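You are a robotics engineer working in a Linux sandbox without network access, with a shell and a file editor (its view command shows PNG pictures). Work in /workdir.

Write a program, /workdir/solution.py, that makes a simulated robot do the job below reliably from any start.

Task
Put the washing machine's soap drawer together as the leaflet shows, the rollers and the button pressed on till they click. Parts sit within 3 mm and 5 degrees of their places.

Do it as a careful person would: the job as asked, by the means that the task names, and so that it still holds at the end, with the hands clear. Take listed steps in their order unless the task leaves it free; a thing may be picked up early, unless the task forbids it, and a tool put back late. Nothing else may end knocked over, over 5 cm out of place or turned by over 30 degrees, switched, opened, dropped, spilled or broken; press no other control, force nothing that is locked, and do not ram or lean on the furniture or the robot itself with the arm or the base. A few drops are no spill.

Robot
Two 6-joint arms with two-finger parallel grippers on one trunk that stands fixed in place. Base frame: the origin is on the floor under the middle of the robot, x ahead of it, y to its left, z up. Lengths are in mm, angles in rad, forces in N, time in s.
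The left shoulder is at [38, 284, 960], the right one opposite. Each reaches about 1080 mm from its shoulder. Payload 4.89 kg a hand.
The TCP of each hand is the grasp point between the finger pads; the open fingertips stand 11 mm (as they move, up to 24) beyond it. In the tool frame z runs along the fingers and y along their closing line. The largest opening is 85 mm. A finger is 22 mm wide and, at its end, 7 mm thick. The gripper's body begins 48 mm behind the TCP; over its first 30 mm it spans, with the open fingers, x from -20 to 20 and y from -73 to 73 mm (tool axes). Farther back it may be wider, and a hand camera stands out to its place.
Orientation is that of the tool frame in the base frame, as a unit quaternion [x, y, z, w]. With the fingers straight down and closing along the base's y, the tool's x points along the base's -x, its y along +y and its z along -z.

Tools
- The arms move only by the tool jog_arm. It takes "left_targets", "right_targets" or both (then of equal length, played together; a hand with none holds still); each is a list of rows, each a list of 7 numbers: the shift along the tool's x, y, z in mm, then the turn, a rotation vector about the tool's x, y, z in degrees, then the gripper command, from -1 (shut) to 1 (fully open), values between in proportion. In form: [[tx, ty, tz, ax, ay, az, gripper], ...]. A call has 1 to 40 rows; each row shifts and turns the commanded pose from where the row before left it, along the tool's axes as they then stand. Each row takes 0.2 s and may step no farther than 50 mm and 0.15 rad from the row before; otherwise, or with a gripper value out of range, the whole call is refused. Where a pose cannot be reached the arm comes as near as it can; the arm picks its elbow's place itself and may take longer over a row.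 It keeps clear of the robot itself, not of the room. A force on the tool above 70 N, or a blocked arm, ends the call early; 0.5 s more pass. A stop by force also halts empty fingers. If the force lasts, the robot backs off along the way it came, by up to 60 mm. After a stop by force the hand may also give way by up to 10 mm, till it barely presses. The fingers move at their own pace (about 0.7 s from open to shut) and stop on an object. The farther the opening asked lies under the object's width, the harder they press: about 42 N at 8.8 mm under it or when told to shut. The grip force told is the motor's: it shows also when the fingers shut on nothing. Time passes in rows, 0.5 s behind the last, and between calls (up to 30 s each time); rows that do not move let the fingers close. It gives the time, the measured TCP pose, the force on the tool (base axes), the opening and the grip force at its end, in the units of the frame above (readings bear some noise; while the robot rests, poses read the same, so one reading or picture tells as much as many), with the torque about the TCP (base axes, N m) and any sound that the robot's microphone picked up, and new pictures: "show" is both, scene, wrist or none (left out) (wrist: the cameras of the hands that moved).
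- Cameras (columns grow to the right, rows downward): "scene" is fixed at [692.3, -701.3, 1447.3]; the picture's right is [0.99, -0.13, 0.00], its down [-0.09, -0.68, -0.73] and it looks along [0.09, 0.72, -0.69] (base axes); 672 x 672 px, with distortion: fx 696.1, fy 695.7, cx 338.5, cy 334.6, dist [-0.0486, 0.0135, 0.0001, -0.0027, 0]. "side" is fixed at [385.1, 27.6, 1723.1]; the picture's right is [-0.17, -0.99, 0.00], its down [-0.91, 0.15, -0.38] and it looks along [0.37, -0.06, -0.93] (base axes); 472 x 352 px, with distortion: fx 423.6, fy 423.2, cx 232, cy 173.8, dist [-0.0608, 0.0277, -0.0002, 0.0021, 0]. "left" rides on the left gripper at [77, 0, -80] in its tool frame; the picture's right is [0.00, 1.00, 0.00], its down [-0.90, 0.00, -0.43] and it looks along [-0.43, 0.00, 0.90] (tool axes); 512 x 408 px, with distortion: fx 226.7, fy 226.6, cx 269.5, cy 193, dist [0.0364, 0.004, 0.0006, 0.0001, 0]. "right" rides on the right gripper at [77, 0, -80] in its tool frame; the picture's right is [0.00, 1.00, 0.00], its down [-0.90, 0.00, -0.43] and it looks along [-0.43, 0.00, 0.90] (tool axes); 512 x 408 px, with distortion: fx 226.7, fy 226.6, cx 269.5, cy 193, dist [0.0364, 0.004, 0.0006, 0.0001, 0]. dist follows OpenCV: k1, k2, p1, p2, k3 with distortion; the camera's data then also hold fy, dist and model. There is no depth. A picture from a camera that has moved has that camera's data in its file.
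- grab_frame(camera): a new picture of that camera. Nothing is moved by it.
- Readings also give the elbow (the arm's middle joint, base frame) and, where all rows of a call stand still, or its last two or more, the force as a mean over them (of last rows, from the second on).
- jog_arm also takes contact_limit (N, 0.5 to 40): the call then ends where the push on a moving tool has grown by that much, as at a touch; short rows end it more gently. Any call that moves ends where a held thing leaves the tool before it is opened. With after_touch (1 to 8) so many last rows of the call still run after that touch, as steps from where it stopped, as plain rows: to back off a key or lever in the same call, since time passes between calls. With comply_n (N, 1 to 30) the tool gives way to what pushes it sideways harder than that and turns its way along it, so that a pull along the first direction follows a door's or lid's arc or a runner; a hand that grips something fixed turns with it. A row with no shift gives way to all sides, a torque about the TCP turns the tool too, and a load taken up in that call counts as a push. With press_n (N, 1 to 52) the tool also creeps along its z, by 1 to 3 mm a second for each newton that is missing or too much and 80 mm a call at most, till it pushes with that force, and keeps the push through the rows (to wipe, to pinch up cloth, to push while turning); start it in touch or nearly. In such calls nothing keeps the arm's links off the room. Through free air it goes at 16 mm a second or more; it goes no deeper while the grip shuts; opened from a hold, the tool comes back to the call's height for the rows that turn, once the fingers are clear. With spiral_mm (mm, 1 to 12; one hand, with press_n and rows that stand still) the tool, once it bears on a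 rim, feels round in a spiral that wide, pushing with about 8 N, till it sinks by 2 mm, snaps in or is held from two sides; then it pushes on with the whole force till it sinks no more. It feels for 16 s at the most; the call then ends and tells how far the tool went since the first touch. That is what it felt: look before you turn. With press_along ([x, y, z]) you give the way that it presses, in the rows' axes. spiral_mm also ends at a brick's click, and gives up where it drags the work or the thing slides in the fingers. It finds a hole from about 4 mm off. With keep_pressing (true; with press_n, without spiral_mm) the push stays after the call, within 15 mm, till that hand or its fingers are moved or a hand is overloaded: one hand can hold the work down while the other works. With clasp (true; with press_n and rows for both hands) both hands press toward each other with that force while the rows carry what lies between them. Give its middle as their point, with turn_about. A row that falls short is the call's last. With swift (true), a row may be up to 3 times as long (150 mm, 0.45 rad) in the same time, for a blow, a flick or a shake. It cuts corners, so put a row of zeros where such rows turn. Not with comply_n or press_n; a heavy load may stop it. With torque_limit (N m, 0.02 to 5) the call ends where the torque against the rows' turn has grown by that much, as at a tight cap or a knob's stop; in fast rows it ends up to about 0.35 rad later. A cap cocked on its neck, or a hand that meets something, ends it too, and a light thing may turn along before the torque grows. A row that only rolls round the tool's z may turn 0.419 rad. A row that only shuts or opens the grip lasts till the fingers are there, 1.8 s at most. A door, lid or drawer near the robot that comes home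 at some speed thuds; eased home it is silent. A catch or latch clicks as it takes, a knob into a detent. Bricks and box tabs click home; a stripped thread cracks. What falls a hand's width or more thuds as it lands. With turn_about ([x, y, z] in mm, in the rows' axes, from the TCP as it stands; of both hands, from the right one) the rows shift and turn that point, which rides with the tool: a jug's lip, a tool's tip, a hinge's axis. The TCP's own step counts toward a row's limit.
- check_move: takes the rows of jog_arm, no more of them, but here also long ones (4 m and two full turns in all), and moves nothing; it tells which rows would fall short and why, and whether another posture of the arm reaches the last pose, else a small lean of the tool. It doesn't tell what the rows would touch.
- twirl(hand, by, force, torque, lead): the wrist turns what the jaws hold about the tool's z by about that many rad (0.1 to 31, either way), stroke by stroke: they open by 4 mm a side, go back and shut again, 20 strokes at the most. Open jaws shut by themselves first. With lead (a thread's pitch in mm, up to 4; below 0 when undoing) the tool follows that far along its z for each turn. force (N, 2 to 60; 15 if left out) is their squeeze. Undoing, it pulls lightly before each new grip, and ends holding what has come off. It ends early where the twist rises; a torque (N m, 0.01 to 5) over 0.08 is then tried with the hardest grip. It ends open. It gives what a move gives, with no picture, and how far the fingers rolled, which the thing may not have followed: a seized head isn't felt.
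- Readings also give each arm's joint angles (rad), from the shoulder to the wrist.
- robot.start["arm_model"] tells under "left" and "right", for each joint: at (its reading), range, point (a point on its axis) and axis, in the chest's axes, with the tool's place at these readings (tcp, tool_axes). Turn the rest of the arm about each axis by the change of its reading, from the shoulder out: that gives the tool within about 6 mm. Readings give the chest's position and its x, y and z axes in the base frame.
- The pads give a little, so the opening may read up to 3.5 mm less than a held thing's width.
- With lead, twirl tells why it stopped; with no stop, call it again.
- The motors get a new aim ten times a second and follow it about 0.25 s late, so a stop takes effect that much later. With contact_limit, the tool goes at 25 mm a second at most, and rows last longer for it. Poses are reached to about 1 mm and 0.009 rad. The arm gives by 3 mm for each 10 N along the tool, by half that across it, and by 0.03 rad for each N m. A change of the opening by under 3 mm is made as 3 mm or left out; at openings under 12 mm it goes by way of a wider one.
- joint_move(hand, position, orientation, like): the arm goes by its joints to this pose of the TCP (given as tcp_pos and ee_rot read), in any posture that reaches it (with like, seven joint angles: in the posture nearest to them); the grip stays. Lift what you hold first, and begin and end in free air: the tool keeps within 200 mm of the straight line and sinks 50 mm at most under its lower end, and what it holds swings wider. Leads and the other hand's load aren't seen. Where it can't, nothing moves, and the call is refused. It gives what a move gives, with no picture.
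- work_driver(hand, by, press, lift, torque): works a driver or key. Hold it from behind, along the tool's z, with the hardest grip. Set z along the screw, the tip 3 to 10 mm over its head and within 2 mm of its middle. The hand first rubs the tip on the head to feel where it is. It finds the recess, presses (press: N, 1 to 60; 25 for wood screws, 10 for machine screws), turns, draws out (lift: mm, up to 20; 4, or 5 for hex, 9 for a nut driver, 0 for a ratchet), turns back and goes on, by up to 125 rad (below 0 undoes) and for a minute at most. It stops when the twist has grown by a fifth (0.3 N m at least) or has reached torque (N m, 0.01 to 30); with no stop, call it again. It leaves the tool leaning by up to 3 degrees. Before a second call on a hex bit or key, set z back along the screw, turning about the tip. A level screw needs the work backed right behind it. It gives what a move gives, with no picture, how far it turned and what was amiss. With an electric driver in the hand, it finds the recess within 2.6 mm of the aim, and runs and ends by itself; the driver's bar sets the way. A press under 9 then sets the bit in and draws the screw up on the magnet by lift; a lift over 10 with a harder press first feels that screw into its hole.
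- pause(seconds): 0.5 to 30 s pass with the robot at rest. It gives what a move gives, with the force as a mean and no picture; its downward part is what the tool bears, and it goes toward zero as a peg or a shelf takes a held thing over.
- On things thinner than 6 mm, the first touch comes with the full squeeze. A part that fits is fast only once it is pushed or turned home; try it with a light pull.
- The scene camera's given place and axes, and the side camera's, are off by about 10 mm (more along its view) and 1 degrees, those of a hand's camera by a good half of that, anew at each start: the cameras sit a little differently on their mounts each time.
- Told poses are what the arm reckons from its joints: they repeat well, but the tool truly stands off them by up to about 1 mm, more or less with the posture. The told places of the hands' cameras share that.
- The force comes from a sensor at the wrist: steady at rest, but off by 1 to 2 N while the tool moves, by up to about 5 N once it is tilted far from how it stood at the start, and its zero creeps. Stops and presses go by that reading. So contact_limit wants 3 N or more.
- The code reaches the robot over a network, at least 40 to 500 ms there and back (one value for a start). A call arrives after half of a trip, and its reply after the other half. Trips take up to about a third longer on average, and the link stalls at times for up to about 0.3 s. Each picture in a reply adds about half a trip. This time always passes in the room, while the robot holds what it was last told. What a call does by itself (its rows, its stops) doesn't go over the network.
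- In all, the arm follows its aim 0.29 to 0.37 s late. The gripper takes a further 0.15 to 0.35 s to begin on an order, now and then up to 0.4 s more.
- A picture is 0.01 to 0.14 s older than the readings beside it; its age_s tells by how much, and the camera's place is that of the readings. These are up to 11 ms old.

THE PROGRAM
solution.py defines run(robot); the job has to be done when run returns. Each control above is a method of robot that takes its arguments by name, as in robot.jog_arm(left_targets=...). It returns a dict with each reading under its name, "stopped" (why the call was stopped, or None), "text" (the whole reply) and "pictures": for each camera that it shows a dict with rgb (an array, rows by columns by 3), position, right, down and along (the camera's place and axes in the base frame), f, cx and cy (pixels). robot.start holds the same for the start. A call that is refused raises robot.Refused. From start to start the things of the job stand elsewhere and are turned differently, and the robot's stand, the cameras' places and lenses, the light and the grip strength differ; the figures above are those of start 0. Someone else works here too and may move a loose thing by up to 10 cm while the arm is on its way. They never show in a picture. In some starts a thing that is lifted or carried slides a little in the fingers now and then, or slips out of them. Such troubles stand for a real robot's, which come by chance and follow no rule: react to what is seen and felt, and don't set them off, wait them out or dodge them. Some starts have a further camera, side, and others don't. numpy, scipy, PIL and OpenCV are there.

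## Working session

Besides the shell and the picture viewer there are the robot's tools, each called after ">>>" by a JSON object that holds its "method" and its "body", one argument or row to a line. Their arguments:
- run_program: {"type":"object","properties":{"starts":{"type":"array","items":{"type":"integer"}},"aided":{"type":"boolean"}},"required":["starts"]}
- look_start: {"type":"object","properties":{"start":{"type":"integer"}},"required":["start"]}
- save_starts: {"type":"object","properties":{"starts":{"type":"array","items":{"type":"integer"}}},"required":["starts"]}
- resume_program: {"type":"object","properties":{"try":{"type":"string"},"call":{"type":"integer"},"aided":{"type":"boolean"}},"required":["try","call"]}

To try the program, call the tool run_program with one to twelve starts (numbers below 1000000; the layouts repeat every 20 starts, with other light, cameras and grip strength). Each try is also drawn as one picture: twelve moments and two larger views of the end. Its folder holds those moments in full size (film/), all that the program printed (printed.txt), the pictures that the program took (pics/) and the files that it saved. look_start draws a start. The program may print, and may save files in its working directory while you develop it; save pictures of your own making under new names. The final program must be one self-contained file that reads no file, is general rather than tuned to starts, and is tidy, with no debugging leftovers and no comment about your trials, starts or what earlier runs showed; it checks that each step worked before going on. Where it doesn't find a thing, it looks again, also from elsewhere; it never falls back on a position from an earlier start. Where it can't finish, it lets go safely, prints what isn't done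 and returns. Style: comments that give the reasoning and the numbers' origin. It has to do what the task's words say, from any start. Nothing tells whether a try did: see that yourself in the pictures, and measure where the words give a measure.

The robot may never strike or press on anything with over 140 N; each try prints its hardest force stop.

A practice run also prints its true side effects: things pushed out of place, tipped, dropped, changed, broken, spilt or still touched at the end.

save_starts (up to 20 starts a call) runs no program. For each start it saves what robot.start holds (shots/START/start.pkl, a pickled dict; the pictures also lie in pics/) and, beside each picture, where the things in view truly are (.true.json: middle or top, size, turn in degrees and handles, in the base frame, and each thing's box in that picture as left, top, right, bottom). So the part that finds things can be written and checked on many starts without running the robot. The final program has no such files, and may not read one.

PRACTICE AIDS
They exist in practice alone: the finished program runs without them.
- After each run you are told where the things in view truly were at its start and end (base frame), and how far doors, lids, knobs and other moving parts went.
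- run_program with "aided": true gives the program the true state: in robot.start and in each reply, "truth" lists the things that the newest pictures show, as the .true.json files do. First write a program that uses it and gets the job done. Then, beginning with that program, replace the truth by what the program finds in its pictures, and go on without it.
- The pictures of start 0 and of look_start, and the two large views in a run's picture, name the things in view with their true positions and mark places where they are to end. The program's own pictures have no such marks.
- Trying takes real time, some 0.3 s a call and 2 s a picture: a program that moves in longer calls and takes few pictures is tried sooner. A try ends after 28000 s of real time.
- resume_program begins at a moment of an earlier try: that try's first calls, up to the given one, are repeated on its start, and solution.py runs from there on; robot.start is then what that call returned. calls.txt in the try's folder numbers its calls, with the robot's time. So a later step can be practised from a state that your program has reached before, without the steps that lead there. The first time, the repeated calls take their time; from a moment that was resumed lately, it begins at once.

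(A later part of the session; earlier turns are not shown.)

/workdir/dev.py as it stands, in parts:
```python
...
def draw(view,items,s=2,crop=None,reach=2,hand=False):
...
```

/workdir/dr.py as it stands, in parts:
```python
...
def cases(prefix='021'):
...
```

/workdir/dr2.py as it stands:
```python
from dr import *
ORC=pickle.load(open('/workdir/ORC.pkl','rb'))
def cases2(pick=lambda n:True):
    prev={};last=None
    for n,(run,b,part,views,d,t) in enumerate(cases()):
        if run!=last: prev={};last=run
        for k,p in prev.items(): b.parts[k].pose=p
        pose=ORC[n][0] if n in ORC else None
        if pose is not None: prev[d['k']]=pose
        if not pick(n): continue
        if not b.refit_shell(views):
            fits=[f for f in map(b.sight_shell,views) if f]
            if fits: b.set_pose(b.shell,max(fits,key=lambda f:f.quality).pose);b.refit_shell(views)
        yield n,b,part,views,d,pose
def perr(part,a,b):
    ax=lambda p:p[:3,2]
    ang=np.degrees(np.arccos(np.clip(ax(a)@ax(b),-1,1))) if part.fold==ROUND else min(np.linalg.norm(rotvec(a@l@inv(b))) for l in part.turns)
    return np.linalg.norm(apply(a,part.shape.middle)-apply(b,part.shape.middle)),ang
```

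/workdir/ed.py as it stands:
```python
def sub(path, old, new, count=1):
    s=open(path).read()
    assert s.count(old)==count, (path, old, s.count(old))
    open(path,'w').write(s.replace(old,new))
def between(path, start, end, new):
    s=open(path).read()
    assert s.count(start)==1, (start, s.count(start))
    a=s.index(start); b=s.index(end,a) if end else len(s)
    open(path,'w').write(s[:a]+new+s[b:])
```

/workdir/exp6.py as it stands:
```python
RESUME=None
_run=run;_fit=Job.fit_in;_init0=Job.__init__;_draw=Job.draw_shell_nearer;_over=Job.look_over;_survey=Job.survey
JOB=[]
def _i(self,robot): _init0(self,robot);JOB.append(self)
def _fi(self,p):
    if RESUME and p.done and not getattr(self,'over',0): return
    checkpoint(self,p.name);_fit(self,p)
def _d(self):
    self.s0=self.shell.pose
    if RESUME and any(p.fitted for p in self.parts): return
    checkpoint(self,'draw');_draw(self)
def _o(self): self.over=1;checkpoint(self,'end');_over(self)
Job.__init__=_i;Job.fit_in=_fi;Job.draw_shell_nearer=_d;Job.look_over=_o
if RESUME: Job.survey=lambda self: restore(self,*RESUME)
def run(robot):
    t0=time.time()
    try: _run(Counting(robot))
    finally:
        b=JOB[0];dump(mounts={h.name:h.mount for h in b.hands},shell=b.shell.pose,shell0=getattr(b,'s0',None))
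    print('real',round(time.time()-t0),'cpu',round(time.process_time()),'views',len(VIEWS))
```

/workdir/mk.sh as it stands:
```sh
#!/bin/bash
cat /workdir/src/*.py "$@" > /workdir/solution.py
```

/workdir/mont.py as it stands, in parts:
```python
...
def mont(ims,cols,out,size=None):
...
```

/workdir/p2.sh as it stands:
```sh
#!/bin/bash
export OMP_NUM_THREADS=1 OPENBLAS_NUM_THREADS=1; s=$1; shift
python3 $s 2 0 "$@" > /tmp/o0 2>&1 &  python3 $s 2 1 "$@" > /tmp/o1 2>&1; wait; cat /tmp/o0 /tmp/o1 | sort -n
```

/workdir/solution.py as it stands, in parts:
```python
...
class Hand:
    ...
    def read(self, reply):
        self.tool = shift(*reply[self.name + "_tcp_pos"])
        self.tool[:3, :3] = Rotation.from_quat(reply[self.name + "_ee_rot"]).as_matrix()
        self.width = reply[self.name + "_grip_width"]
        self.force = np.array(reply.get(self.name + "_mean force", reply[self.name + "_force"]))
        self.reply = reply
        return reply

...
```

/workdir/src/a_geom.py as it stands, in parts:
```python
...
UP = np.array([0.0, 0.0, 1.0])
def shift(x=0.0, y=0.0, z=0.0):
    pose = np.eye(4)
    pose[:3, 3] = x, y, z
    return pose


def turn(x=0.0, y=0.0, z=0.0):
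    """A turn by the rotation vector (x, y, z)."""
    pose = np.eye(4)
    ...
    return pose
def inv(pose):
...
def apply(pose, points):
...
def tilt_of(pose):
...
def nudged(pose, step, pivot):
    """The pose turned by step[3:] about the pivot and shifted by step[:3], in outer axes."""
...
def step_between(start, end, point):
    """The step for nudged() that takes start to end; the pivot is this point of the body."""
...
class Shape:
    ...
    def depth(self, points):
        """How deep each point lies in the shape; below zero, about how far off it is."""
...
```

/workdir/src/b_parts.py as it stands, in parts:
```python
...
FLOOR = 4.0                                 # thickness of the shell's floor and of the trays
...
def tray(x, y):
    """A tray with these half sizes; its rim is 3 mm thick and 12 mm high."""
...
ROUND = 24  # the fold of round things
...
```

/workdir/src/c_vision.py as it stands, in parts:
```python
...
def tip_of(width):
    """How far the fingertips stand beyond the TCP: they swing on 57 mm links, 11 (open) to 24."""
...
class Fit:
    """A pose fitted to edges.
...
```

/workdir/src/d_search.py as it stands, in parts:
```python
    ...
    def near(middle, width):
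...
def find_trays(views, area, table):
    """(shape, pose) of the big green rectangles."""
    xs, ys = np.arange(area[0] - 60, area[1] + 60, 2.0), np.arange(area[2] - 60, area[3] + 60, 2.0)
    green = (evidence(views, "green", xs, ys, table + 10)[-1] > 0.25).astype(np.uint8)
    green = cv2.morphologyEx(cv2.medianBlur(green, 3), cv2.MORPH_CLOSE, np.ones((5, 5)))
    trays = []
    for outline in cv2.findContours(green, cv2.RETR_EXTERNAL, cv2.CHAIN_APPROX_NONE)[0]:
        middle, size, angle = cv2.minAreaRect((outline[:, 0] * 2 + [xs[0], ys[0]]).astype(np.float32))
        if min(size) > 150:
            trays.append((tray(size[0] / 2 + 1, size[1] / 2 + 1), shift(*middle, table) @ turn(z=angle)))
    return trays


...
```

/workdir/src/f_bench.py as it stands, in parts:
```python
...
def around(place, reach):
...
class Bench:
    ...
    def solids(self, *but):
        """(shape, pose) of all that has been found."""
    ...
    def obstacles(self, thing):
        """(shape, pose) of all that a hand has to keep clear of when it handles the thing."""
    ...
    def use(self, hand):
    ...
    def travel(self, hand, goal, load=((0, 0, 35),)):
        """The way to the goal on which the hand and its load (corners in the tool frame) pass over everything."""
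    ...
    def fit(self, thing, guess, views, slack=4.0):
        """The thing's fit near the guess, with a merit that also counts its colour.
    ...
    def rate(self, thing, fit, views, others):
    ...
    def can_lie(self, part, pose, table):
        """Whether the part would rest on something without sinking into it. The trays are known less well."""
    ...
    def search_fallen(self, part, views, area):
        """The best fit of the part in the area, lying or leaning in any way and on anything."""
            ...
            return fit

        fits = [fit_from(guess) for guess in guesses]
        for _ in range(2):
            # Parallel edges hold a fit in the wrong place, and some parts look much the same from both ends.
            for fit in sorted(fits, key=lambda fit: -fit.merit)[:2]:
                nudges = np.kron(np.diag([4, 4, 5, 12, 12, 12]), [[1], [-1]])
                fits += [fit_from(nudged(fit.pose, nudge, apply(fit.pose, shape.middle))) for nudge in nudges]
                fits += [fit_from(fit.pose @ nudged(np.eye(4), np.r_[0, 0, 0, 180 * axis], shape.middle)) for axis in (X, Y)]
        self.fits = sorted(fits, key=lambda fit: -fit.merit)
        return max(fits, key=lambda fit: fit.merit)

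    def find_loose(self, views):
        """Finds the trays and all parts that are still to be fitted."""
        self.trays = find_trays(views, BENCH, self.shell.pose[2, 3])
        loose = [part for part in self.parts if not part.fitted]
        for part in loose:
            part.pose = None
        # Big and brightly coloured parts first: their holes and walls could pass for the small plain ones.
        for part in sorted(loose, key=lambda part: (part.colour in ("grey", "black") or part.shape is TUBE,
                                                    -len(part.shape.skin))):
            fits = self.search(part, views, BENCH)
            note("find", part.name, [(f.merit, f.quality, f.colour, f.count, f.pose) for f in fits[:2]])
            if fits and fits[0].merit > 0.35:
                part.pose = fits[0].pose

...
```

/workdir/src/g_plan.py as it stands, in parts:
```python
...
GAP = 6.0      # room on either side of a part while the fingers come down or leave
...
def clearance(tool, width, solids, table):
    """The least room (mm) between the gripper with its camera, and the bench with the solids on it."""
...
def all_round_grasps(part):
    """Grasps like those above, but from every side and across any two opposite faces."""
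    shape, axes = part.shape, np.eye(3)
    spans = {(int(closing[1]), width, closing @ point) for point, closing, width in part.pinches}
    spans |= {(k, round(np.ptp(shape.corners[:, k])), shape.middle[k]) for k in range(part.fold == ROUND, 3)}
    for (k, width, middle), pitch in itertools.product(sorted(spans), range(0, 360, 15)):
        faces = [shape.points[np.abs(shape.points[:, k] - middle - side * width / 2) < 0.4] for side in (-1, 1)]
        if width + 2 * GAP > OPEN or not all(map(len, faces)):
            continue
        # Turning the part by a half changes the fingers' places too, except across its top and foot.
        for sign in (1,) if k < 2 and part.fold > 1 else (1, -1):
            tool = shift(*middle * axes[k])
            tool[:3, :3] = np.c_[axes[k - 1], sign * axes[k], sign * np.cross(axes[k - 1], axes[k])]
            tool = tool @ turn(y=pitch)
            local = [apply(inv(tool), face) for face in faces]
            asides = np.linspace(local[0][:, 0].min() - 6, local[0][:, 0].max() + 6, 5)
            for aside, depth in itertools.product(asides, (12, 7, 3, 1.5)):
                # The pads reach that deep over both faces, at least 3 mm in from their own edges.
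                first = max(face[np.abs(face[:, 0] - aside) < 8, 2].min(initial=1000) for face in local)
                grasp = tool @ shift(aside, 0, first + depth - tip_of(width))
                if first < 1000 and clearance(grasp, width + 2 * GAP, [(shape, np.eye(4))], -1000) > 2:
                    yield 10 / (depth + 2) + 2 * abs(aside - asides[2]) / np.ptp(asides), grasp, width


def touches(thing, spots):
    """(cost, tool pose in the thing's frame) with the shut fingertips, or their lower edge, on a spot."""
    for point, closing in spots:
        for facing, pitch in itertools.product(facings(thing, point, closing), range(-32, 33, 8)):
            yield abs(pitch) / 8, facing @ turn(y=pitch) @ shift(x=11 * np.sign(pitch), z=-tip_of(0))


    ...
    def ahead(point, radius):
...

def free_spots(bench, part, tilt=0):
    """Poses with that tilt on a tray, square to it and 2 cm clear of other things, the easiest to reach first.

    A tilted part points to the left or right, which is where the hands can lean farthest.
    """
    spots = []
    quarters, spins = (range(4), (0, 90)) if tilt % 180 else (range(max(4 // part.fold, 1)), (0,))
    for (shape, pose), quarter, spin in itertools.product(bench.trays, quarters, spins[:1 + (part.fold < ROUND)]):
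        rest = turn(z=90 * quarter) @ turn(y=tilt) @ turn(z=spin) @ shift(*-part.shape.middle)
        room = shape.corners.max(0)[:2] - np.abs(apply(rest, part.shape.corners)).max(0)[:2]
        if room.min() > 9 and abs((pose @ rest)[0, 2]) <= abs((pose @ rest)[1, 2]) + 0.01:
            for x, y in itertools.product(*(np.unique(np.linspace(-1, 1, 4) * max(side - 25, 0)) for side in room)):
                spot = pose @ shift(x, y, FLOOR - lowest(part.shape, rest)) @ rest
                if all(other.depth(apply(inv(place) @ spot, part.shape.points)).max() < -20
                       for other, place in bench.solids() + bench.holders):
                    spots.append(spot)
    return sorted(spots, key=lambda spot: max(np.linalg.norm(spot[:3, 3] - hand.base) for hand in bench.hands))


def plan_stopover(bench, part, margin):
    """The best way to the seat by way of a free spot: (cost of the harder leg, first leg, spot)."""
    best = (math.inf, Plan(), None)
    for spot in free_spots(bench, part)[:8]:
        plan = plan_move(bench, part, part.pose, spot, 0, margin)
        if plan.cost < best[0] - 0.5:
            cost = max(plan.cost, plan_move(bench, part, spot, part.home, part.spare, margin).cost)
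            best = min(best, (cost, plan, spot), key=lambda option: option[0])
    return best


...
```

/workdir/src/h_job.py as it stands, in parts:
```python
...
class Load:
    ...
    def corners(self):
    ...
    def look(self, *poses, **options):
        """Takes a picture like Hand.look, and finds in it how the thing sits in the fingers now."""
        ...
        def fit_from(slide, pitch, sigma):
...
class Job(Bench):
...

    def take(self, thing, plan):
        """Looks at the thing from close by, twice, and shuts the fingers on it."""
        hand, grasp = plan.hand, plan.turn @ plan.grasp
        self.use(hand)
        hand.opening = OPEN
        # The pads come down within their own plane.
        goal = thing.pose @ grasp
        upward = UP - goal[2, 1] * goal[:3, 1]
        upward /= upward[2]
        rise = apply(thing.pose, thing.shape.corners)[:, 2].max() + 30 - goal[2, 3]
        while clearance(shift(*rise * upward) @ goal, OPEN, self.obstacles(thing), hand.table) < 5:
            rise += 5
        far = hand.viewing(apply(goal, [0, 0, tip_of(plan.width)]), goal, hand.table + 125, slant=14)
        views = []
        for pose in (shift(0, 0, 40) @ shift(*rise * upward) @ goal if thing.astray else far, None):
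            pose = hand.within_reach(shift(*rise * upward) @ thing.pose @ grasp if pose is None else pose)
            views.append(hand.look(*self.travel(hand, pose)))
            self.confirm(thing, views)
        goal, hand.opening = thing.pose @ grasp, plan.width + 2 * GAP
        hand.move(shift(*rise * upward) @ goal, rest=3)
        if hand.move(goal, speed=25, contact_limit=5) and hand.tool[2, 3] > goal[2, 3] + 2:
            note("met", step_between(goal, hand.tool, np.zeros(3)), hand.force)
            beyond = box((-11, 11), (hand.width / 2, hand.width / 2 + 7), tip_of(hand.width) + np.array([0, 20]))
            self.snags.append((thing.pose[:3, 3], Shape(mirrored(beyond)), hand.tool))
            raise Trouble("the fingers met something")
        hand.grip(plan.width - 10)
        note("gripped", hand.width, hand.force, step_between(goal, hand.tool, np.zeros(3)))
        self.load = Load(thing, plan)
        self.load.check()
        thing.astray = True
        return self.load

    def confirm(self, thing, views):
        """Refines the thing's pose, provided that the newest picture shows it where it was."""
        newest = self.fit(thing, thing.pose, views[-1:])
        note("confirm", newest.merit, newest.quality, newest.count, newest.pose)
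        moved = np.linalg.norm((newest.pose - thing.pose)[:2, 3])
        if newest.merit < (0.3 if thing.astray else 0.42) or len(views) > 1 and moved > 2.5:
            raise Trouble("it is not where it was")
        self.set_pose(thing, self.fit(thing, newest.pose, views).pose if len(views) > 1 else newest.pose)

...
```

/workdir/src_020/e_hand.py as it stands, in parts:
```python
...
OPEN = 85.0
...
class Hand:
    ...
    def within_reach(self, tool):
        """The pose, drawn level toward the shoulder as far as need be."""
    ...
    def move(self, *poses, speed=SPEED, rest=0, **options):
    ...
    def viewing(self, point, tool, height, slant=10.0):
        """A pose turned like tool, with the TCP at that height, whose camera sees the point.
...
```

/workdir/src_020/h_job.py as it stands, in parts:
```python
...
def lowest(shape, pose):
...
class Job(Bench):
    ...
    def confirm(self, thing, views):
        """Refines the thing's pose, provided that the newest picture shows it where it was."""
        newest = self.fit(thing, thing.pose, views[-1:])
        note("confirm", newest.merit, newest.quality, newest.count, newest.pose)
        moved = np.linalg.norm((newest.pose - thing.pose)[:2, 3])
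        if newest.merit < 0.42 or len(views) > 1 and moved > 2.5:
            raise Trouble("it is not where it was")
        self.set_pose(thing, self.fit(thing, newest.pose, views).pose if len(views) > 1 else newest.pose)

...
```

```bash
cd /workdir && cp -r src src_022 && cat > /tmp/e1.py <<'EOF'
from ed import *
f='src/f_bench.py'
between(f,'''                fits += [fit_from(fit.pose @ nudged(np.eye(4), np.r_[0, 0, 0, 180 * axis]''','''    def find_loose(''','''                fits += [fit_from(fit.pose @ nudged(np.eye(4), np.r_[0, 0, 0, flip], shape.middle))
                         for flip in (90 * X, 180 * X, 270 * X, 180 * Y)]
        # Of fits in one place that are about as good, the true one accounts for the most edges.
        best = max(fits, key=lambda fit: fit.merit)
        return max((fit for fit in fits if fit.merit >= 0.85 * best.merit
                    and np.linalg.norm(step_between(best.pose, fit.pose, shape.middle)[:3]) < 15),
                   key=lambda fit: fit.count * (fit.quality - 0.5))

''')
f='src/d_search.py'
sub(f,'''    """(shape, pose) of the big green rectangles."""''','''    """(shape, pose) of the big green rectangles, each with its x about ahead."""''')
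sub(f,'''        if min(size) > 150:
            trays.append((tray(size[0] / 2 + 1, size[1] / 2 + 1), shift(*middle, table) @ turn(z=angle)))''','''        quarters = round(angle / 90)
        if min(size) > 150:
            trays.append((tray(*np.roll(size, quarters) / 2 + 1), shift(*middle, table) @ turn(z=angle - 90 * quarters)))''')
f='src/g_plan.py'
between(f,'def free_spots(','def plan_stopover(','''def free_spots(bench, part, tilt=0):
    """Poses with that tilt on a tray or beside it, 2 cm clear of other things, the easiest to reach first.

    A tilted part points to the left or right, which is where the hands can lean farthest.
    """
    spots = []
    yaws, spins = ((90, 270), (0, 90)) if tilt % 180 else (range(0, 360 // part.fold, 90), (0,))
    for (shape, pose), yaw, spin in itertools.product(bench.trays, yaws, spins[:1 + (part.fold < ROUND)]):
        rest = turn(z=yaw) @ turn(y=tilt) @ turn(z=spin) @ shift(*-part.shape.middle)
        size, half = shape.corners.max(0), np.abs(apply(rest, part.shape.corners)).max(0)
        xs, ys = (np.unique(np.linspace(-1, 1, 4) * max(room - 25, 0)) for room in (size - half)[:2])
        places = [(x, y, FLOOR) for x in xs for y in ys if min((size - half)[:2]) > 9]
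        places += [(x, side * (size[1] + half[1] + 45), 0) for x in xs for side in (-1, 1) if part.astray]
        others = bench.solids() + bench.holders + [other for other in bench.trays if other[0] is not shape]
        for x, y, z in places if half[2] < 40 else ():  # the panel would topple off its end
            spot = pose @ shift(x, y, z - lowest(part.shape, rest)) @ rest
            if all(other.depth(apply(inv(place) @ spot, part.shape.points)).max() < -20 for other, place in others):
                spots.append(spot)
    return sorted(spots, key=lambda spot: max(np.linalg.norm(spot[:3, 3] - hand.base) for hand in bench.hands))


''')
between(f,'''            for aside, depth in itertools.product(asides, (12, 7, 3, 1.5)):''','def touches(','''            for aside, depth in itertools.product(asides, (12, 7, 3, 1.5)):
                # The pads reach that deep over both faces; it counts how far in from their own edges they bear.
                first = max(face[np.abs(face[:, 0] - aside) < 8, 2].min(initial=1000) for face in local)
                inset = min(np.minimum(11 - np.abs(face[:, 0] - aside), first + depth - face[:, 2]).max() for face in local)
                grasp = tool @ shift(aside, 0, first + depth - tip_of(width))
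                if first < 1000 and clearance(grasp, width + 2 * GAP, [(shape, np.eye(4))], -1000) > 2:
                    yield 20 / inset + 2 * abs(aside - asides[2]) / np.ptp(asides), grasp, width


''')
f='src/h_job.py'
between(f,'''    def take(self, thing, plan):''','''        if hand.move(goal, speed=25, contact_limit=5) and''','''    def take(self, thing, plan):
        """Looks at the thing from close by, twice, and shuts the fingers on it."""
        hand, grasp = plan.hand, plan.turn @ plan.grasp
        self.use(hand)
        hand.opening = OPEN
        # The pads come down within their own plane, from where the open hand is clear of everything.
        goal = thing.pose @ grasp
        upward = UP - goal[2, 1] * goal[:3, 1]
        upward /= upward[2]
        rise = apply(thing.pose, thing.shape.corners)[:, 2].max() + 30 - goal[2, 3]
        while clearance(shift(*rise * upward) @ goal, OPEN, self.obstacles(thing), hand.table) < 5:
            rise += 5
        above = shift(*rise * upward)
        if thing.astray:  # it has just been seen from eight places, which tells more than these two would
            hand.move(*self.travel(hand, hand.within_reach(above @ goal)))
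        else:
            far = hand.viewing(apply(goal, [0, 0, tip_of(plan.width)]), goal, hand.table + 125, slant=14)
            views = [hand.look(*self.travel(hand, far))]
            self.confirm(thing, views)
            views.append(hand.look(*self.travel(hand, hand.within_reach(above @ thing.pose @ grasp))))
            self.confirm(thing, views)
        goal, hand.opening = thing.pose @ grasp, plan.width + 2 * GAP
        hand.move(above @ goal, rest=3)
''')
sub(f,'if newest.merit < (0.3 if thing.astray else 0.42) or','if newest.merit < 0.42 or')
EOF
PYTHONPATH=. python3 /tmp/e1.py && grep -n "astray" src/*.py
```

```text
src/b_parts.py:61:        self.astray = False  # whether it may lie in any way, not having been set down properly
src/e_hand.py:128:            astray = np.linalg.norm(self.tool[:3, 3] - self.aim[:3, 3]) > 8 + np.linalg.norm(self.force)
src/e_hand.py:129:            if reply["stopped"] or astray:
src/f_bench.py:298:        if last is not None and not part.astray:
src/f_bench.py:304:            if part.pose is None and not part.astray:
src/f_bench.py:309:                part.astray, part.pose = True, self.find_fallen(part, spot)
src/g_plan.py:151:        places += [(x, side * (size[1] + half[1] + 45), 0) for x in xs for side in (-1, 1) if part.astray]
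src/g_plan.py:211:        if part.astray or not margin:
src/h_job.py:91:        if thing.astray:  # it has just been seen from eight places, which tells more than these two would
src/h_job.py:110:        thing.astray = True
src/h_job.py:141:        load.thing.astray = not load.is_held or tilt_of(pose) > 5 or lowest(load.thing.shape, pose) > hand.table + 8
src/h_job.py:202:            if twin is not part and part.is_like(twin) and twin.pose is not None and not twin.fitted and not part.astray:
```

```bash
cd /workdir && cat > t18.py <<'EOF'
from dr2 import *
mod=int(sys.argv[1]);rem=int(sys.argv[2]);only=list(map(int,sys.argv[3:]))
for n,b,part,views,d,pose in cases2(lambda n:n%mod==rem and (not only or n in only)):
    t0=time.time();near=d['near'].copy()
    if pose is not None:
        off=apply(pose,part.shape.middle)[:2]-near[:2,3];near[:2,3]+=off-np.clip(off,-100,100)
    f=b.search_fallen(part,views,around(near[:3,3],130));dt='%.0fs'%(time.time()-t0)
    if pose is None: print(n,part.name[:12],'GONE best %.2f q %.2f'%(f.merit,f.quality),dt,flush=True);continue
    e=perr(part,f.pose,pose)
    print(n,part.name[:12],'OK ' if e[0]<3 and e[1]<12 else 'BAD','tilt %.0f'%tilt_of(pose),'err %.1f %.0f'%e,'m %.2f q %.2f n %d'%(f.merit,f.quality,f.count),dt,flush=True)
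EOF
nproc; (time ./p2.sh t24.py) 2>&1 | tail -70
```

```text
2
2 blue cover z789 tilt 0: inline
3 comb z748 tilt 102: [r c9.5 w48 lean 13 -> 90 3s] [r c10.4 w48 lean 45 -> 0 3s]
4 flap z745 tilt 90: [r c9.1 w56 lean 0 -> 90 3s] [l c10.4 w48 lean 45 -> 0 4s]
5 left roller z751 tilt 178: [l c5.6 w18 lean 16 -> 180 7s] [l c6.9 w18 lean 45 -> 90 10s] [l c8.9 w18 lean 45 -> 0 25s]
6 right roller z747 tilt 1: [r c8.6 w18 lean 24 -> seat 23s]
7 button z752 tilt 1: [r c2.7 w22 lean 8 -> seat 1s]
8 panel z787 tilt 3: [r c1.8 w12 lean 3 -> seat 0s]
9 tube in the  z775 tilt 1: [r c0.6 w16 lean 1 -> seat 0s]
10 pink cover z766 tilt 147: FAIL [(0,), (0,)] 3s
11 blue cover z751 tilt 178: [l c10.4 w56 lean 62 -> 75 3s]
12 comb z779 tilt 67: [l c3.9 w4 lean 22 -> 0 4s]
13 flap z746 tilt 90: [r c49.0 w48 lean 30 -> 0 5s]
14 left roller z749 tilt 95: [l c17.2 w18 lean 10 -> 90 41s] [r c8.9 w18 lean 45 -> 0 19s]
16 button z756 tilt 2: [l c1.6 w22 lean 2 -> seat 1s]
17 panel z759 tilt 74: [r c3.5 w68 lean 16 -> 90 2s] [l c2.5 w68 lean 0 -> 90 2s] [r c2.4 w68 lean 0 -> 90 2s] [l c2.5 w68 lean 0 -> 90 2s]
18 tube in the  z769 tilt 36: [r c3.5 w16 lean 6 -> 0 20s]
19 pink cover z758 tilt 1: [l c3.2 w56 lean 1 -> seat 0s]
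20 comb z767 tilt 1: [r c1.0 w22 lean 1 -> seat 0s]
21 flap z745 tilt 90: [r c16.6 w48 lean 45 -> 90 2s] [r c10.9 w48 lean 45 -> 0 2s]
22 left roller z752 tilt 3: [l c4.1 w18 lean 3 -> seat 3s]
23 right roller z751 tilt 3: [r c8.5 w18 lean 3 -> 0 32s] [r c2.4 w18 lean 0 -> seat 1s]
24 button z752 tilt 178: [l c5.2 w22 lean 45 -> 90 9s] [l c6.9 w22 lean 30 -> 0 20s]
25 panel z751 tilt 90: FAIL [(35,), (50,)] 4s
26 blue insert z789 tilt 38: [l c2.2 w56 lean 23 -> 0 4s]
27 tube in the  z765 tilt 90: [l c5.4 w16 lean 45 -> 0 17s]
28 tube in the  z775 tilt 0: [r c0.6 w16 lean 0 -> seat 0s]
29 pink cover z752 tilt 2: [l c4.4 w56 lean 9 -> seat 1s]
30 comb z742 tilt 89: [r c8.9 w48 lean 1 -> 90 3s] [r c10.5 w48 lean 45 -> 0 2s]
31 flap z807 tilt 142: [r c2.9 w4 lean 7 -> 90 4s] [r c4.1 w4 lean 45 -> 0 3s]
32 left roller z750 tilt 178: FAIL [(0,), (0,)] 20s
33 right roller z749 tilt 94: [r c10.1 w18 lean 49 -> 0 14s]
34 button z748 tilt 178: [r c12.0 w22 lean 46 -> 90 12s] [r c6.5 w22 lean 60 -> 0 16s]
36 tube in the  z774 tilt 0: [r c0.7 w16 lean 0 -> seat 0s]
37 pink cover z758 tilt 31: [l c3.3 w56 lean 16 -> 0 3s]
38 blue cover z792 tilt 8: [r c3.9 w56 lean 0 -> seat 1s]
39 comb z740 tilt 91: [l c15.7 w56 lean 1 -> 90 3s] [l c10.5 w48 lean 45 -> 0 2s]
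40 flap z755 tilt 88: [r c3.4 w56 lean 34 -> 90 2s] [r c3.6 w4 lean 45 -> 0 2s]
41 left roller z751 tilt 178: [r c10.7 w18 lean 43 -> 90 13s] [r c9.5 w18 lean 45 -> 0 12s]
42 button z753 tilt 1: [r c6.1 w22 lean 23 -> seat 30s]
44 tube in the  z774 tilt 1: [l c0.7 w16 lean 1 -> seat 0s]
45 pink cover z751 tilt 180: [l c9.5 w44 lean 30 -> 90 4s] [l c3.9 w44 lean 45 -> 0 5s]
46 blue cover z746 tilt 0: [l c3.3 w56 lean 0 -> seat 1s]
47 comb z750 tilt 81: [l c12.8 w48 lean 54 -> 90 3s] [r c10.9 w48 lean 45 -> 0 3s]
48 flap z748 tilt 74: [r c9.5 w22 lean 29 -> 0 4s]
49 left roller z749 tilt 89: [l c3.8 w15 lean 1 -> 90 48s] [r c9.3 w18 lean 45 -> 0 19s]
50 right roller z747 tilt 2: [r c6.4 w18 lean 14 -> 0 46s] [l c2.6 w18 lean 0 -> seat 1s]
51 button z752 tilt 2: [l c1.1 w22 lean 2 -> seat 0s]
52 panel z772 tilt 81: [l c2.6 w68 lean 11 -> 90 2s] [r c2.1 w68 lean 15 -> 90 2s] [r c2.1 w68 lean 15 -> 90 1s] [r c2.1 w68 lean 15 -> 90 2s]
53 pink insert z770 tilt 90: [l c4.0 w56 lean 45 -> 0 4s]
54 blue insert z765 tilt 90: [l c3.7 w56 lean 45 -> 0 3s]
55 tube in the  z770 tilt 50: [r c3.8 w16 lean 5 -> 0 20s]
56 pink cover z753 tilt 17: [l c3.8 w44 lean 13 -> 0 2s]
57 blue cover z765 tilt 129: [r c8.5 w56 lean 54 -> 30 5s]
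58 comb z769 tilt 90: [r c4.2 w4 lean 45 -> 0 2s]
59 flap z765 tilt 55: [r c3.4 w48 lean 10 -> 0 3s]
60 left roller z751 tilt 1: [l c2.0 w18 lean 1 -> seat 1s]
61 button z753 tilt 1: [r c1.5 w22 lean 1 -> seat 0s]
62 panel z789 tilt 94: FAIL [(259,), (307,)] 5s
63 tube in the  z774 tilt 0: [l c0.7 w16 lean 0 -> seat 0s]
64 pink cover z791 tilt 9: [r c3.8 w56 lean 1 -> seat 1s]
65 blue cover z804 tilt 45: [l c3.3 w56 lean 30 -> 0 5s]
66 comb z754 tilt 91: [r c5.5 w56 lean 23 -> 90 3s] [l c3.4 w4 lean 45 -> 0 3s]
67 flap z789 tilt 45: [l c2.4 w4 lean 30 -> 0 4s]
68 right roller z752 tilt 98: FAIL [(0,), (0,)] 74s
69 button z751 tilt 3: [r c1.3 w22 lean 3 -> seat 1s]
70 panel z764 tilt 107: FAIL [(104,), (135,)] 4s

real	7m32.138s
user	12m53.240s
sys	0m1.138s
```

```bash
cd /workdir && (time ./p2.sh t18.py) > /tmp/t18.out 2>&1; cat /tmp/t18.out
```

```text
Still running in the background as job /tmp/bash_jobs.1000/d561ea93c954 (pid 8103).
```

```bash
cat /tmp/t18.out
```

```text
0 tube in the  OK  tilt 89 err 0.5 1 m 0.77 q 0.93 n 221 17s
1 pink cover OK  tilt 172 err 0.2 0 m 0.87 q 0.87 n 801 32s
2 blue cover OK  tilt 0 err 0.4 1 m 0.94 q 0.98 n 151 30s
3 comb OK  tilt 102 err 0.1 0 m 0.76 q 0.92 n 391 26s
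4 flap OK  tilt 90 err 0.0 0 m 0.93 q 0.93 n 507 27s
5 left roller OK  tilt 178 err 0.1 1 m 0.65 q 0.88 n 325 16s
6 right roller OK  tilt 1 err 0.0 0 m 0.91 q 0.97 n 254 18s
7 button OK  tilt 1 err 0.1 0 m 0.88 q 0.88 n 97 16s
8 panel OK  tilt 3 err 0.0 0 m 0.84 q 0.96 n 535 35s
9 tube in the  OK  tilt 1 err 0.3 0 m 0.74 q 0.82 n 350 22s
10 pink cover OK  tilt 147 err 0.1 0 m 0.78 q 0.79 n 784 30s
11 blue cover OK  tilt 178 err 0.0 0 m 0.82 q 0.82 n 1204 36s
12 comb OK  tilt 67 err 0.9 1 m 0.67 q 0.89 n 196 27s
13 flap OK  tilt 90 err 1.7 6 m 0.96 q 0.96 n 227 23s
14 left roller OK  tilt 95 err 0.1 0 m 0.64 q 0.72 n 259 16s
15 right roller GONE best 0.53 q 0.62 15s
16 button OK  tilt 2 err 0.1 1 m 0.75 q 0.75 n 301 16s
17 panel BAD tilt 74 err 4.4 179 m 0.75 q 0.87 n 845 32s
18 tube in the  OK  tilt 36 err 0.1 0 m 0.59 q 0.87 n 260 20s
19 pink cover OK  tilt 1 err 0.3 0 m 0.91 q 0.91 n 391 31s
20 comb OK  tilt 1 err 0.1 0 m 0.76 q 0.85 n 438 26s
21 flap OK  tilt 90 err 0.0 0 m 0.86 q 0.86 n 637 26s
22 left roller OK  tilt 3 err 0.1 1 m 0.68 q 0.79 n 278 14s
23 right roller OK  tilt 3 err 0.0 0 m 0.52 q 0.67 n 272 14s
24 button OK  tilt 178 err 0.3 0 m 0.99 q 0.99 n 301 14s
25 panel OK  tilt 90 err 0.0 0 m 0.55 q 0.72 n 1057 32s
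26 blue insert OK  tilt 38 err 0.1 0 m 0.92 q 0.92 n 1005 35s
27 tube in the  OK  tilt 90 err 0.4 1 m 0.80 q 0.89 n 417 23s
28 tube in the  OK  tilt 0 err 0.3 0 m 0.62 q 0.77 n 361 23s
29 pink cover OK  tilt 2 err 0.0 0 m 0.94 q 0.94 n 678 39s
30 comb OK  tilt 89 err 0.2 1 m 0.86 q 0.88 n 573 36s
31 flap OK  tilt 142 err 0.2 0 m 0.83 q 0.92 n 299 34s
32 left roller OK  tilt 178 err 0.5 3 m 0.61 q 0.85 n 352 20s
33 right roller OK  tilt 94 err 0.2 1 m 0.79 q 0.79 n 315 19s
34 button OK  tilt 178 err 1.0 5 m 0.89 q 0.98 n 302 19s
35 panel GONE best 0.23 q 0.29 36s
36 tube in the  OK  tilt 0 err 0.1 0 m 0.48 q 0.83 n 409 23s
37 pink cover OK  tilt 31 err 0.1 0 m 0.70 q 0.89 n 641 36s
38 blue cover OK  tilt 8 err 0.1 1 m 0.91 q 0.97 n 235 32s
39 comb BAD tilt 91 err 93.1 102 m 0.44 q 0.59 n 480 29s
40 flap BAD tilt 88 err 227.3 89 m 0.00 q 0.55 n 365 30s
41 left roller OK  tilt 178 err 0.1 1 m 0.92 q 0.96 n 213 15s
42 button OK  tilt 1 err 1.0 0 m 0.76 q 0.76 n 185 16s
43 panel GONE best 0.28 q 0.38 32s
44 tube in the  OK  tilt 1 err 0.5 1 m 0.41 q 0.75 n 366 20s
45 pink cover OK  tilt 180 err 0.0 0 m 0.82 q 0.82 n 793 30s
46 blue cover OK  tilt 0 err 0.1 0 m 0.96 q 0.96 n 417 31s
47 comb OK  tilt 81 err 0.1 0 m 0.73 q 0.83 n 560 25s
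48 flap BAD tilt 74 err 211.4 51 m 0.28 q 0.29 n 189 27s
49 left roller OK  tilt 89 err 0.1 1 m 0.67 q 0.79 n 312 12s
50 right roller OK  tilt 2 err 0.0 0 m 0.79 q 0.85 n 319 14s
51 button OK  tilt 2 err 0.2 0 m 0.71 q 0.71 n 184 13s
52 panel BAD tilt 81 err 49.6 127 m 0.33 q 0.52 n 503 26s
53 pink insert OK  tilt 90 err 0.0 0 m 0.90 q 0.90 n 431 27s
54 blue insert BAD tilt 90 err 0.1 90 m 0.93 q 0.98 n 1043 33s
55 tube in the  BAD tilt 50 err 80.4 107 m 0.30 q 0.46 n 261 20s
56 pink cover OK  tilt 17 err 0.1 1 m 0.97 q 0.97 n 453 32s
57 blue cover OK  tilt 129 err 0.3 1 m 0.81 q 0.83 n 966 36s
58 comb OK  tilt 90 err 0.1 0 m 0.83 q 0.92 n 316 30s
59 flap OK  tilt 55 err 1.2 6 m 0.88 q 0.88 n 245 28s
60 left roller OK  tilt 1 err 0.1 0 m 0.92 q 0.96 n 318 17s
61 button OK  tilt 1 err 0.0 0 m 0.75 q 0.75 n 172 14s
62 panel OK  tilt 94 err 1.6 2 m 0.75 q 0.93 n 863 32s
63 tube in the  OK  tilt 0 err 0.1 0 m 0.50 q 0.83 n 381 18s
64 pink cover OK  tilt 9 err 0.0 1 m 0.87 q 0.95 n 205 27s
65 blue cover OK  tilt 45 err 0.1 0 m 0.79 q 0.88 n 353 26s
66 comb OK  tilt 91 err 0.2 1 m 0.91 q 0.93 n 307 21s
67 flap BAD tilt 45 err 19.4 180 m 0.68 q 0.71 n 416 23s
68 right roller OK  tilt 98 err 1.3 9 m 0.59 q 0.77 n 97 12s
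69 button OK  tilt 3 err 0.1 0 m 0.78 q 0.78 n 312 13s
70 panel OK  tilt 107 err 0.0 0 m 0.65 q 0.77 n 794 24s

real	14m52.476s
user	29m15.968s
sys	0m7.762s
```

```bash
cd /workdir && cat > /tmp/q.py <<'EOF'
import sys;sys.path.insert(0,'/workdir')
from dr2 import *
for n,b,part,views,d,pose in cases2(lambda n:n in (54,)):
    f=b.search_fallen(part,views,around(apply(pose,part.shape.middle),20))
    print(ps(f.pose),f.pose[:3,2],f.merit,f.quality,f.count,'oracle',pose[:3,2],ORC[n][1:])
    print([ (t['centre'],t['tilt']) for t in [x for x in [c[5] for c in cases()][54:55]]])
    mont([draw(v,[(part.shape,p)],3,crop=400) for p in (f.pose,pose) for v in views[:4]],4,'/workdir/v/a.png')
EOF
python3 /tmp/q.py
```

```text
(806.79 176.98 787.25) yaw 69.09 rv [ 95.63 152.33] [ 0. -0. -1.] 0.9250938398418656 0.9817833173537871 1043 oracle [-0.73  0.69 -0.01] (0.9868189806678384, 1138)
[([806.0, 177.0, 766.0], 90)]
```

View /workdir/v/a.png

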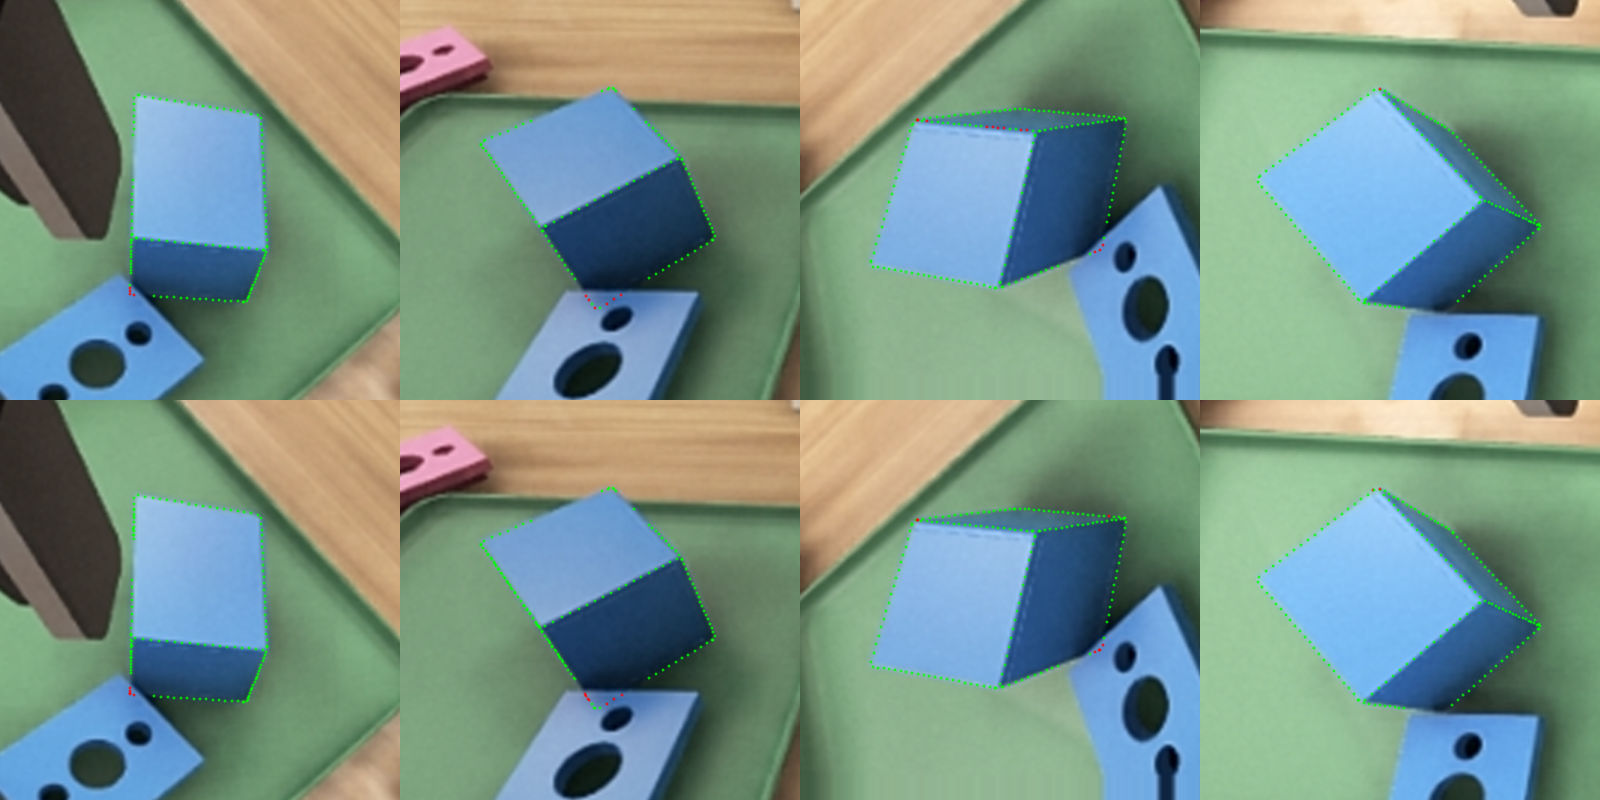

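```bash
cd /workdir && cat > /tmp/q.py <<'EOF'
import sys;sys.path.insert(0,'/workdir')
from dr2 import *
for n,b,part,views,d,pose in cases2(lambda n:n in (54,)):
    f=b.search_fallen(part,views,around(apply(pose,part.shape.middle),20));shape=part.shape;solids=b.solids(part)
    for flip in (0*X,90*X,180*X,270*X,180*Y):
        g=f.pose @ nudged(np.eye(4), np.r_[0, 0, 0, flip], shape.middle)
        fit=b.rate(part, Fit(shape, g, views, (6, 6, 6, 15, 15, 15), (7, 4, 3, 2), solids), views, solids)
        print(flip,fit.pose[:3,2],fit.merit,fit.quality,fit.count,b.can_lie(part,fit.pose,views[0].hand.table),perr(part,fit.pose,pose))
EOF
python3 /tmp/q.py
```

```text
[0. 0. 0.] [ 0. -0. -1.] 0.923260421926112 0.9798657718120806 1043 True (np.float64(0.1386804528181827), np.float64(89.79974763183294))
[90.  0.  0.] [-0.73  0.69 -0.01] 0.935504529629148 0.9925650557620818 1076 False (np.float64(0.07264450632307509), np.float64(0.0299035924691876))
[180.   0.   0.] [-0. -0.  1.] 0.6155353740857477 0.6531393568147014 1306 False (np.float64(0.22433654454346075), np.float64(90.32146719417081))
[270.   0.   0.] [ 0.72 -0.69  0.  ] 0.8898563480599037 0.9447619047619048 1050 True (np.float64(0.2442353731856573), np.float64(179.80183709606206))
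[  0. 180.   0.] [-0. -0.  1.] 0.6155353740857477 0.6531393568147014 1306 False (np.float64(0.22455038460560953), np.float64(90.32218974137024))
```

```bash
cd /workdir && ./mk.sh dbg.py exp6.py && python3 -c "import ast;ast.parse(open('solution.py').read())" && cat lg.sh
```

```text
#!/bin/bash
sed 's/stopped in row.*tool got/STOP/; s/ None \[\]//; s/ None ()//' /workdir/runs/$1*/log.txt | cut -c1-${2:-200}
```

>>> {"method": "run_program", "body": {
  "starts": [3115,3216],
  "aided": true
}}

```text
start 3115: the program ran to its end; ended at 645 s after 328 calls; force stops 0; side effects: none; picture: runs/023_start3115/film.png
truly, at the start (base frame, mm): soap drawer shell middle [806.0, 119.0, 765.0], turned -90.0 degrees; blue softener insert middle [824.0, 315.0, 766.0], turned -90.0 degrees; white siphon tube middle [666.0, 315.0, 774.0], turned -90.0 degrees; blue softener cover middle [736.0, 315.0, 750.0], turned -90.0 degrees; pink bleach insert middle [724.0, 395.0, 766.0], turned 71.0 degrees; white siphon tube middle [666.0, 405.0, 774.0], turned -90.0 degrees; pink bleach cover middle [883.0, 520.0, 747.0], turned -51.0 degrees; blue liquid flap middle [747.0, -173.0, 772.0], turned -87.0 degrees; grey prewash comb middle [743.0, -73.0, 772.0], turned -87.0 degrees; white front panel middle [813.0, -120.0, 778.0], turned -87.0 degrees; black guide roller middle [682.0, -66.0, 751.0], turned -87.0 degrees; black guide roller middle [688.0, -186.0, 751.0], turned -87.0 degrees; orange release button middle [685.0, -126.0, 752.0], turned -87.0 degrees; panel tray middle [745.0, -123.0, 749.0], turned -87.0 degrees; cup tray middle [750.0, 360.0, 746.0], turned -90.0 degrees
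truly, at the end (base frame, mm): soap drawer shell middle [766.0, 122.0, 765.0], turned -90.0 degrees; blue softener insert middle [716.0, 120.0, 766.0], turned -90.0 degrees; white siphon tube middle [717.0, 120.0, 780.0], turned -111.0 degrees; blue softener cover middle [716.0, 121.0, 788.0], turned -89.0 degrees; pink bleach insert middle [802.0, 121.0, 766.0], turned 90.0 degrees; white siphon tube middle [803.0, 121.0, 780.0], turned -123.0 degrees; pink bleach cover middle [803.0, 120.0, 788.0], turned -90.0 degrees; blue liquid flap middle [797.0, 172.0, 772.0], turned -90.0 degrees; grey prewash comb middle [748.0, 71.0, 772.0], turned -90.0 degrees; white front panel middle [652.0, 121.0, 774.0], turned -90.0 degrees; black guide roller middle [859.0, 30.0, 770.0], turned -148.0 degrees; black guide roller middle [858.0, 214.0, 770.0], turned -145.0 degrees; orange release button middle [856.0, 122.0, 784.0], turned -43.0 degrees; cup tray middle [750.0, 360.0, 746.0], turned -90.0 degrees
The soap drawer is put together.
real 766 cpu 71 views 123

start 3216: the program ran to its end; ended at 869 s after 364 calls; force stops 0; side effects: none; picture: runs/023_start3216/film.png
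truly, at the start (base frame, mm): soap drawer shell middle [794.0, 122.0, 765.0], turned -92.0 degrees; blue softener insert middle [824.0, 315.0, 766.0], turned -90.0 degrees; white siphon tube middle [666.0, 315.0, 774.0], turned -90.0 degrees; blue softener cover middle [736.0, 315.0, 750.0], turned -90.0 degrees; pink bleach insert middle [788.0, 395.0, 766.0], turned 119.0 degrees; white siphon tube middle [666.0, 405.0, 774.0], turned -90.0 degrees; pink bleach cover middle [698.0, 515.0, 747.0], turned -12.0 degrees; blue liquid flap middle [746.0, -180.0, 772.0], turned -84.0 degrees; grey prewash comb middle [735.0, -81.0, 772.0], turned -84.0 degrees; white front panel middle [809.0, -123.0, 778.0], turned -84.0 degrees; black guide roller middle [675.0, -77.0, 751.0], turned -84.0 degrees; black guide roller middle [687.0, -196.0, 751.0], turned -84.0 degrees; orange release button middle [681.0, -137.0, 752.0], turned -84.0 degrees; cup tray middle [750.0, 360.0, 746.0], turned -90.0 degrees; panel tray middle [740.0, -131.0, 749.0], turned -84.0 degrees
truly, at the end (base frame, mm): soap drawer shell middle [756.0, 122.0, 765.0], turned -92.0 degrees; blue softener insert middle [706.0, 123.0, 766.0], turned -92.0 degrees; white siphon tube middle [793.0, 121.0, 780.0], turned -110.0 degrees; blue softener cover middle [707.0, 123.0, 788.0], turned -92.0 degrees; pink bleach insert middle [793.0, 121.0, 766.0], turned 88.0 degrees; white siphon tube middle [706.0, 124.0, 780.0], turned -125.0 degrees; pink bleach cover middle [792.0, 121.0, 788.0], turned -92.0 degrees; blue liquid flap middle [790.0, 172.0, 772.0], turned -92.0 degrees; grey prewash comb middle [736.0, 73.0, 772.0], turned -92.0 degrees; white front panel middle [642.0, 127.0, 774.0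], turned -92.0 degrees; black guide roller middle [852.0, 211.0, 770.0], turned 35.0 degrees; black guide roller middle [846.0, 27.0, 770.0], turned -146.0 degrees; orange release button middle [846.0, 119.0, 784.0], turned -57.0 degrees; cup tray middle [750.0, 360.0, 746.0], turned -90.0 degrees
panel: it is not in the fingers
The soap drawer is put together.
real 1074 cpu 119 views 137
```

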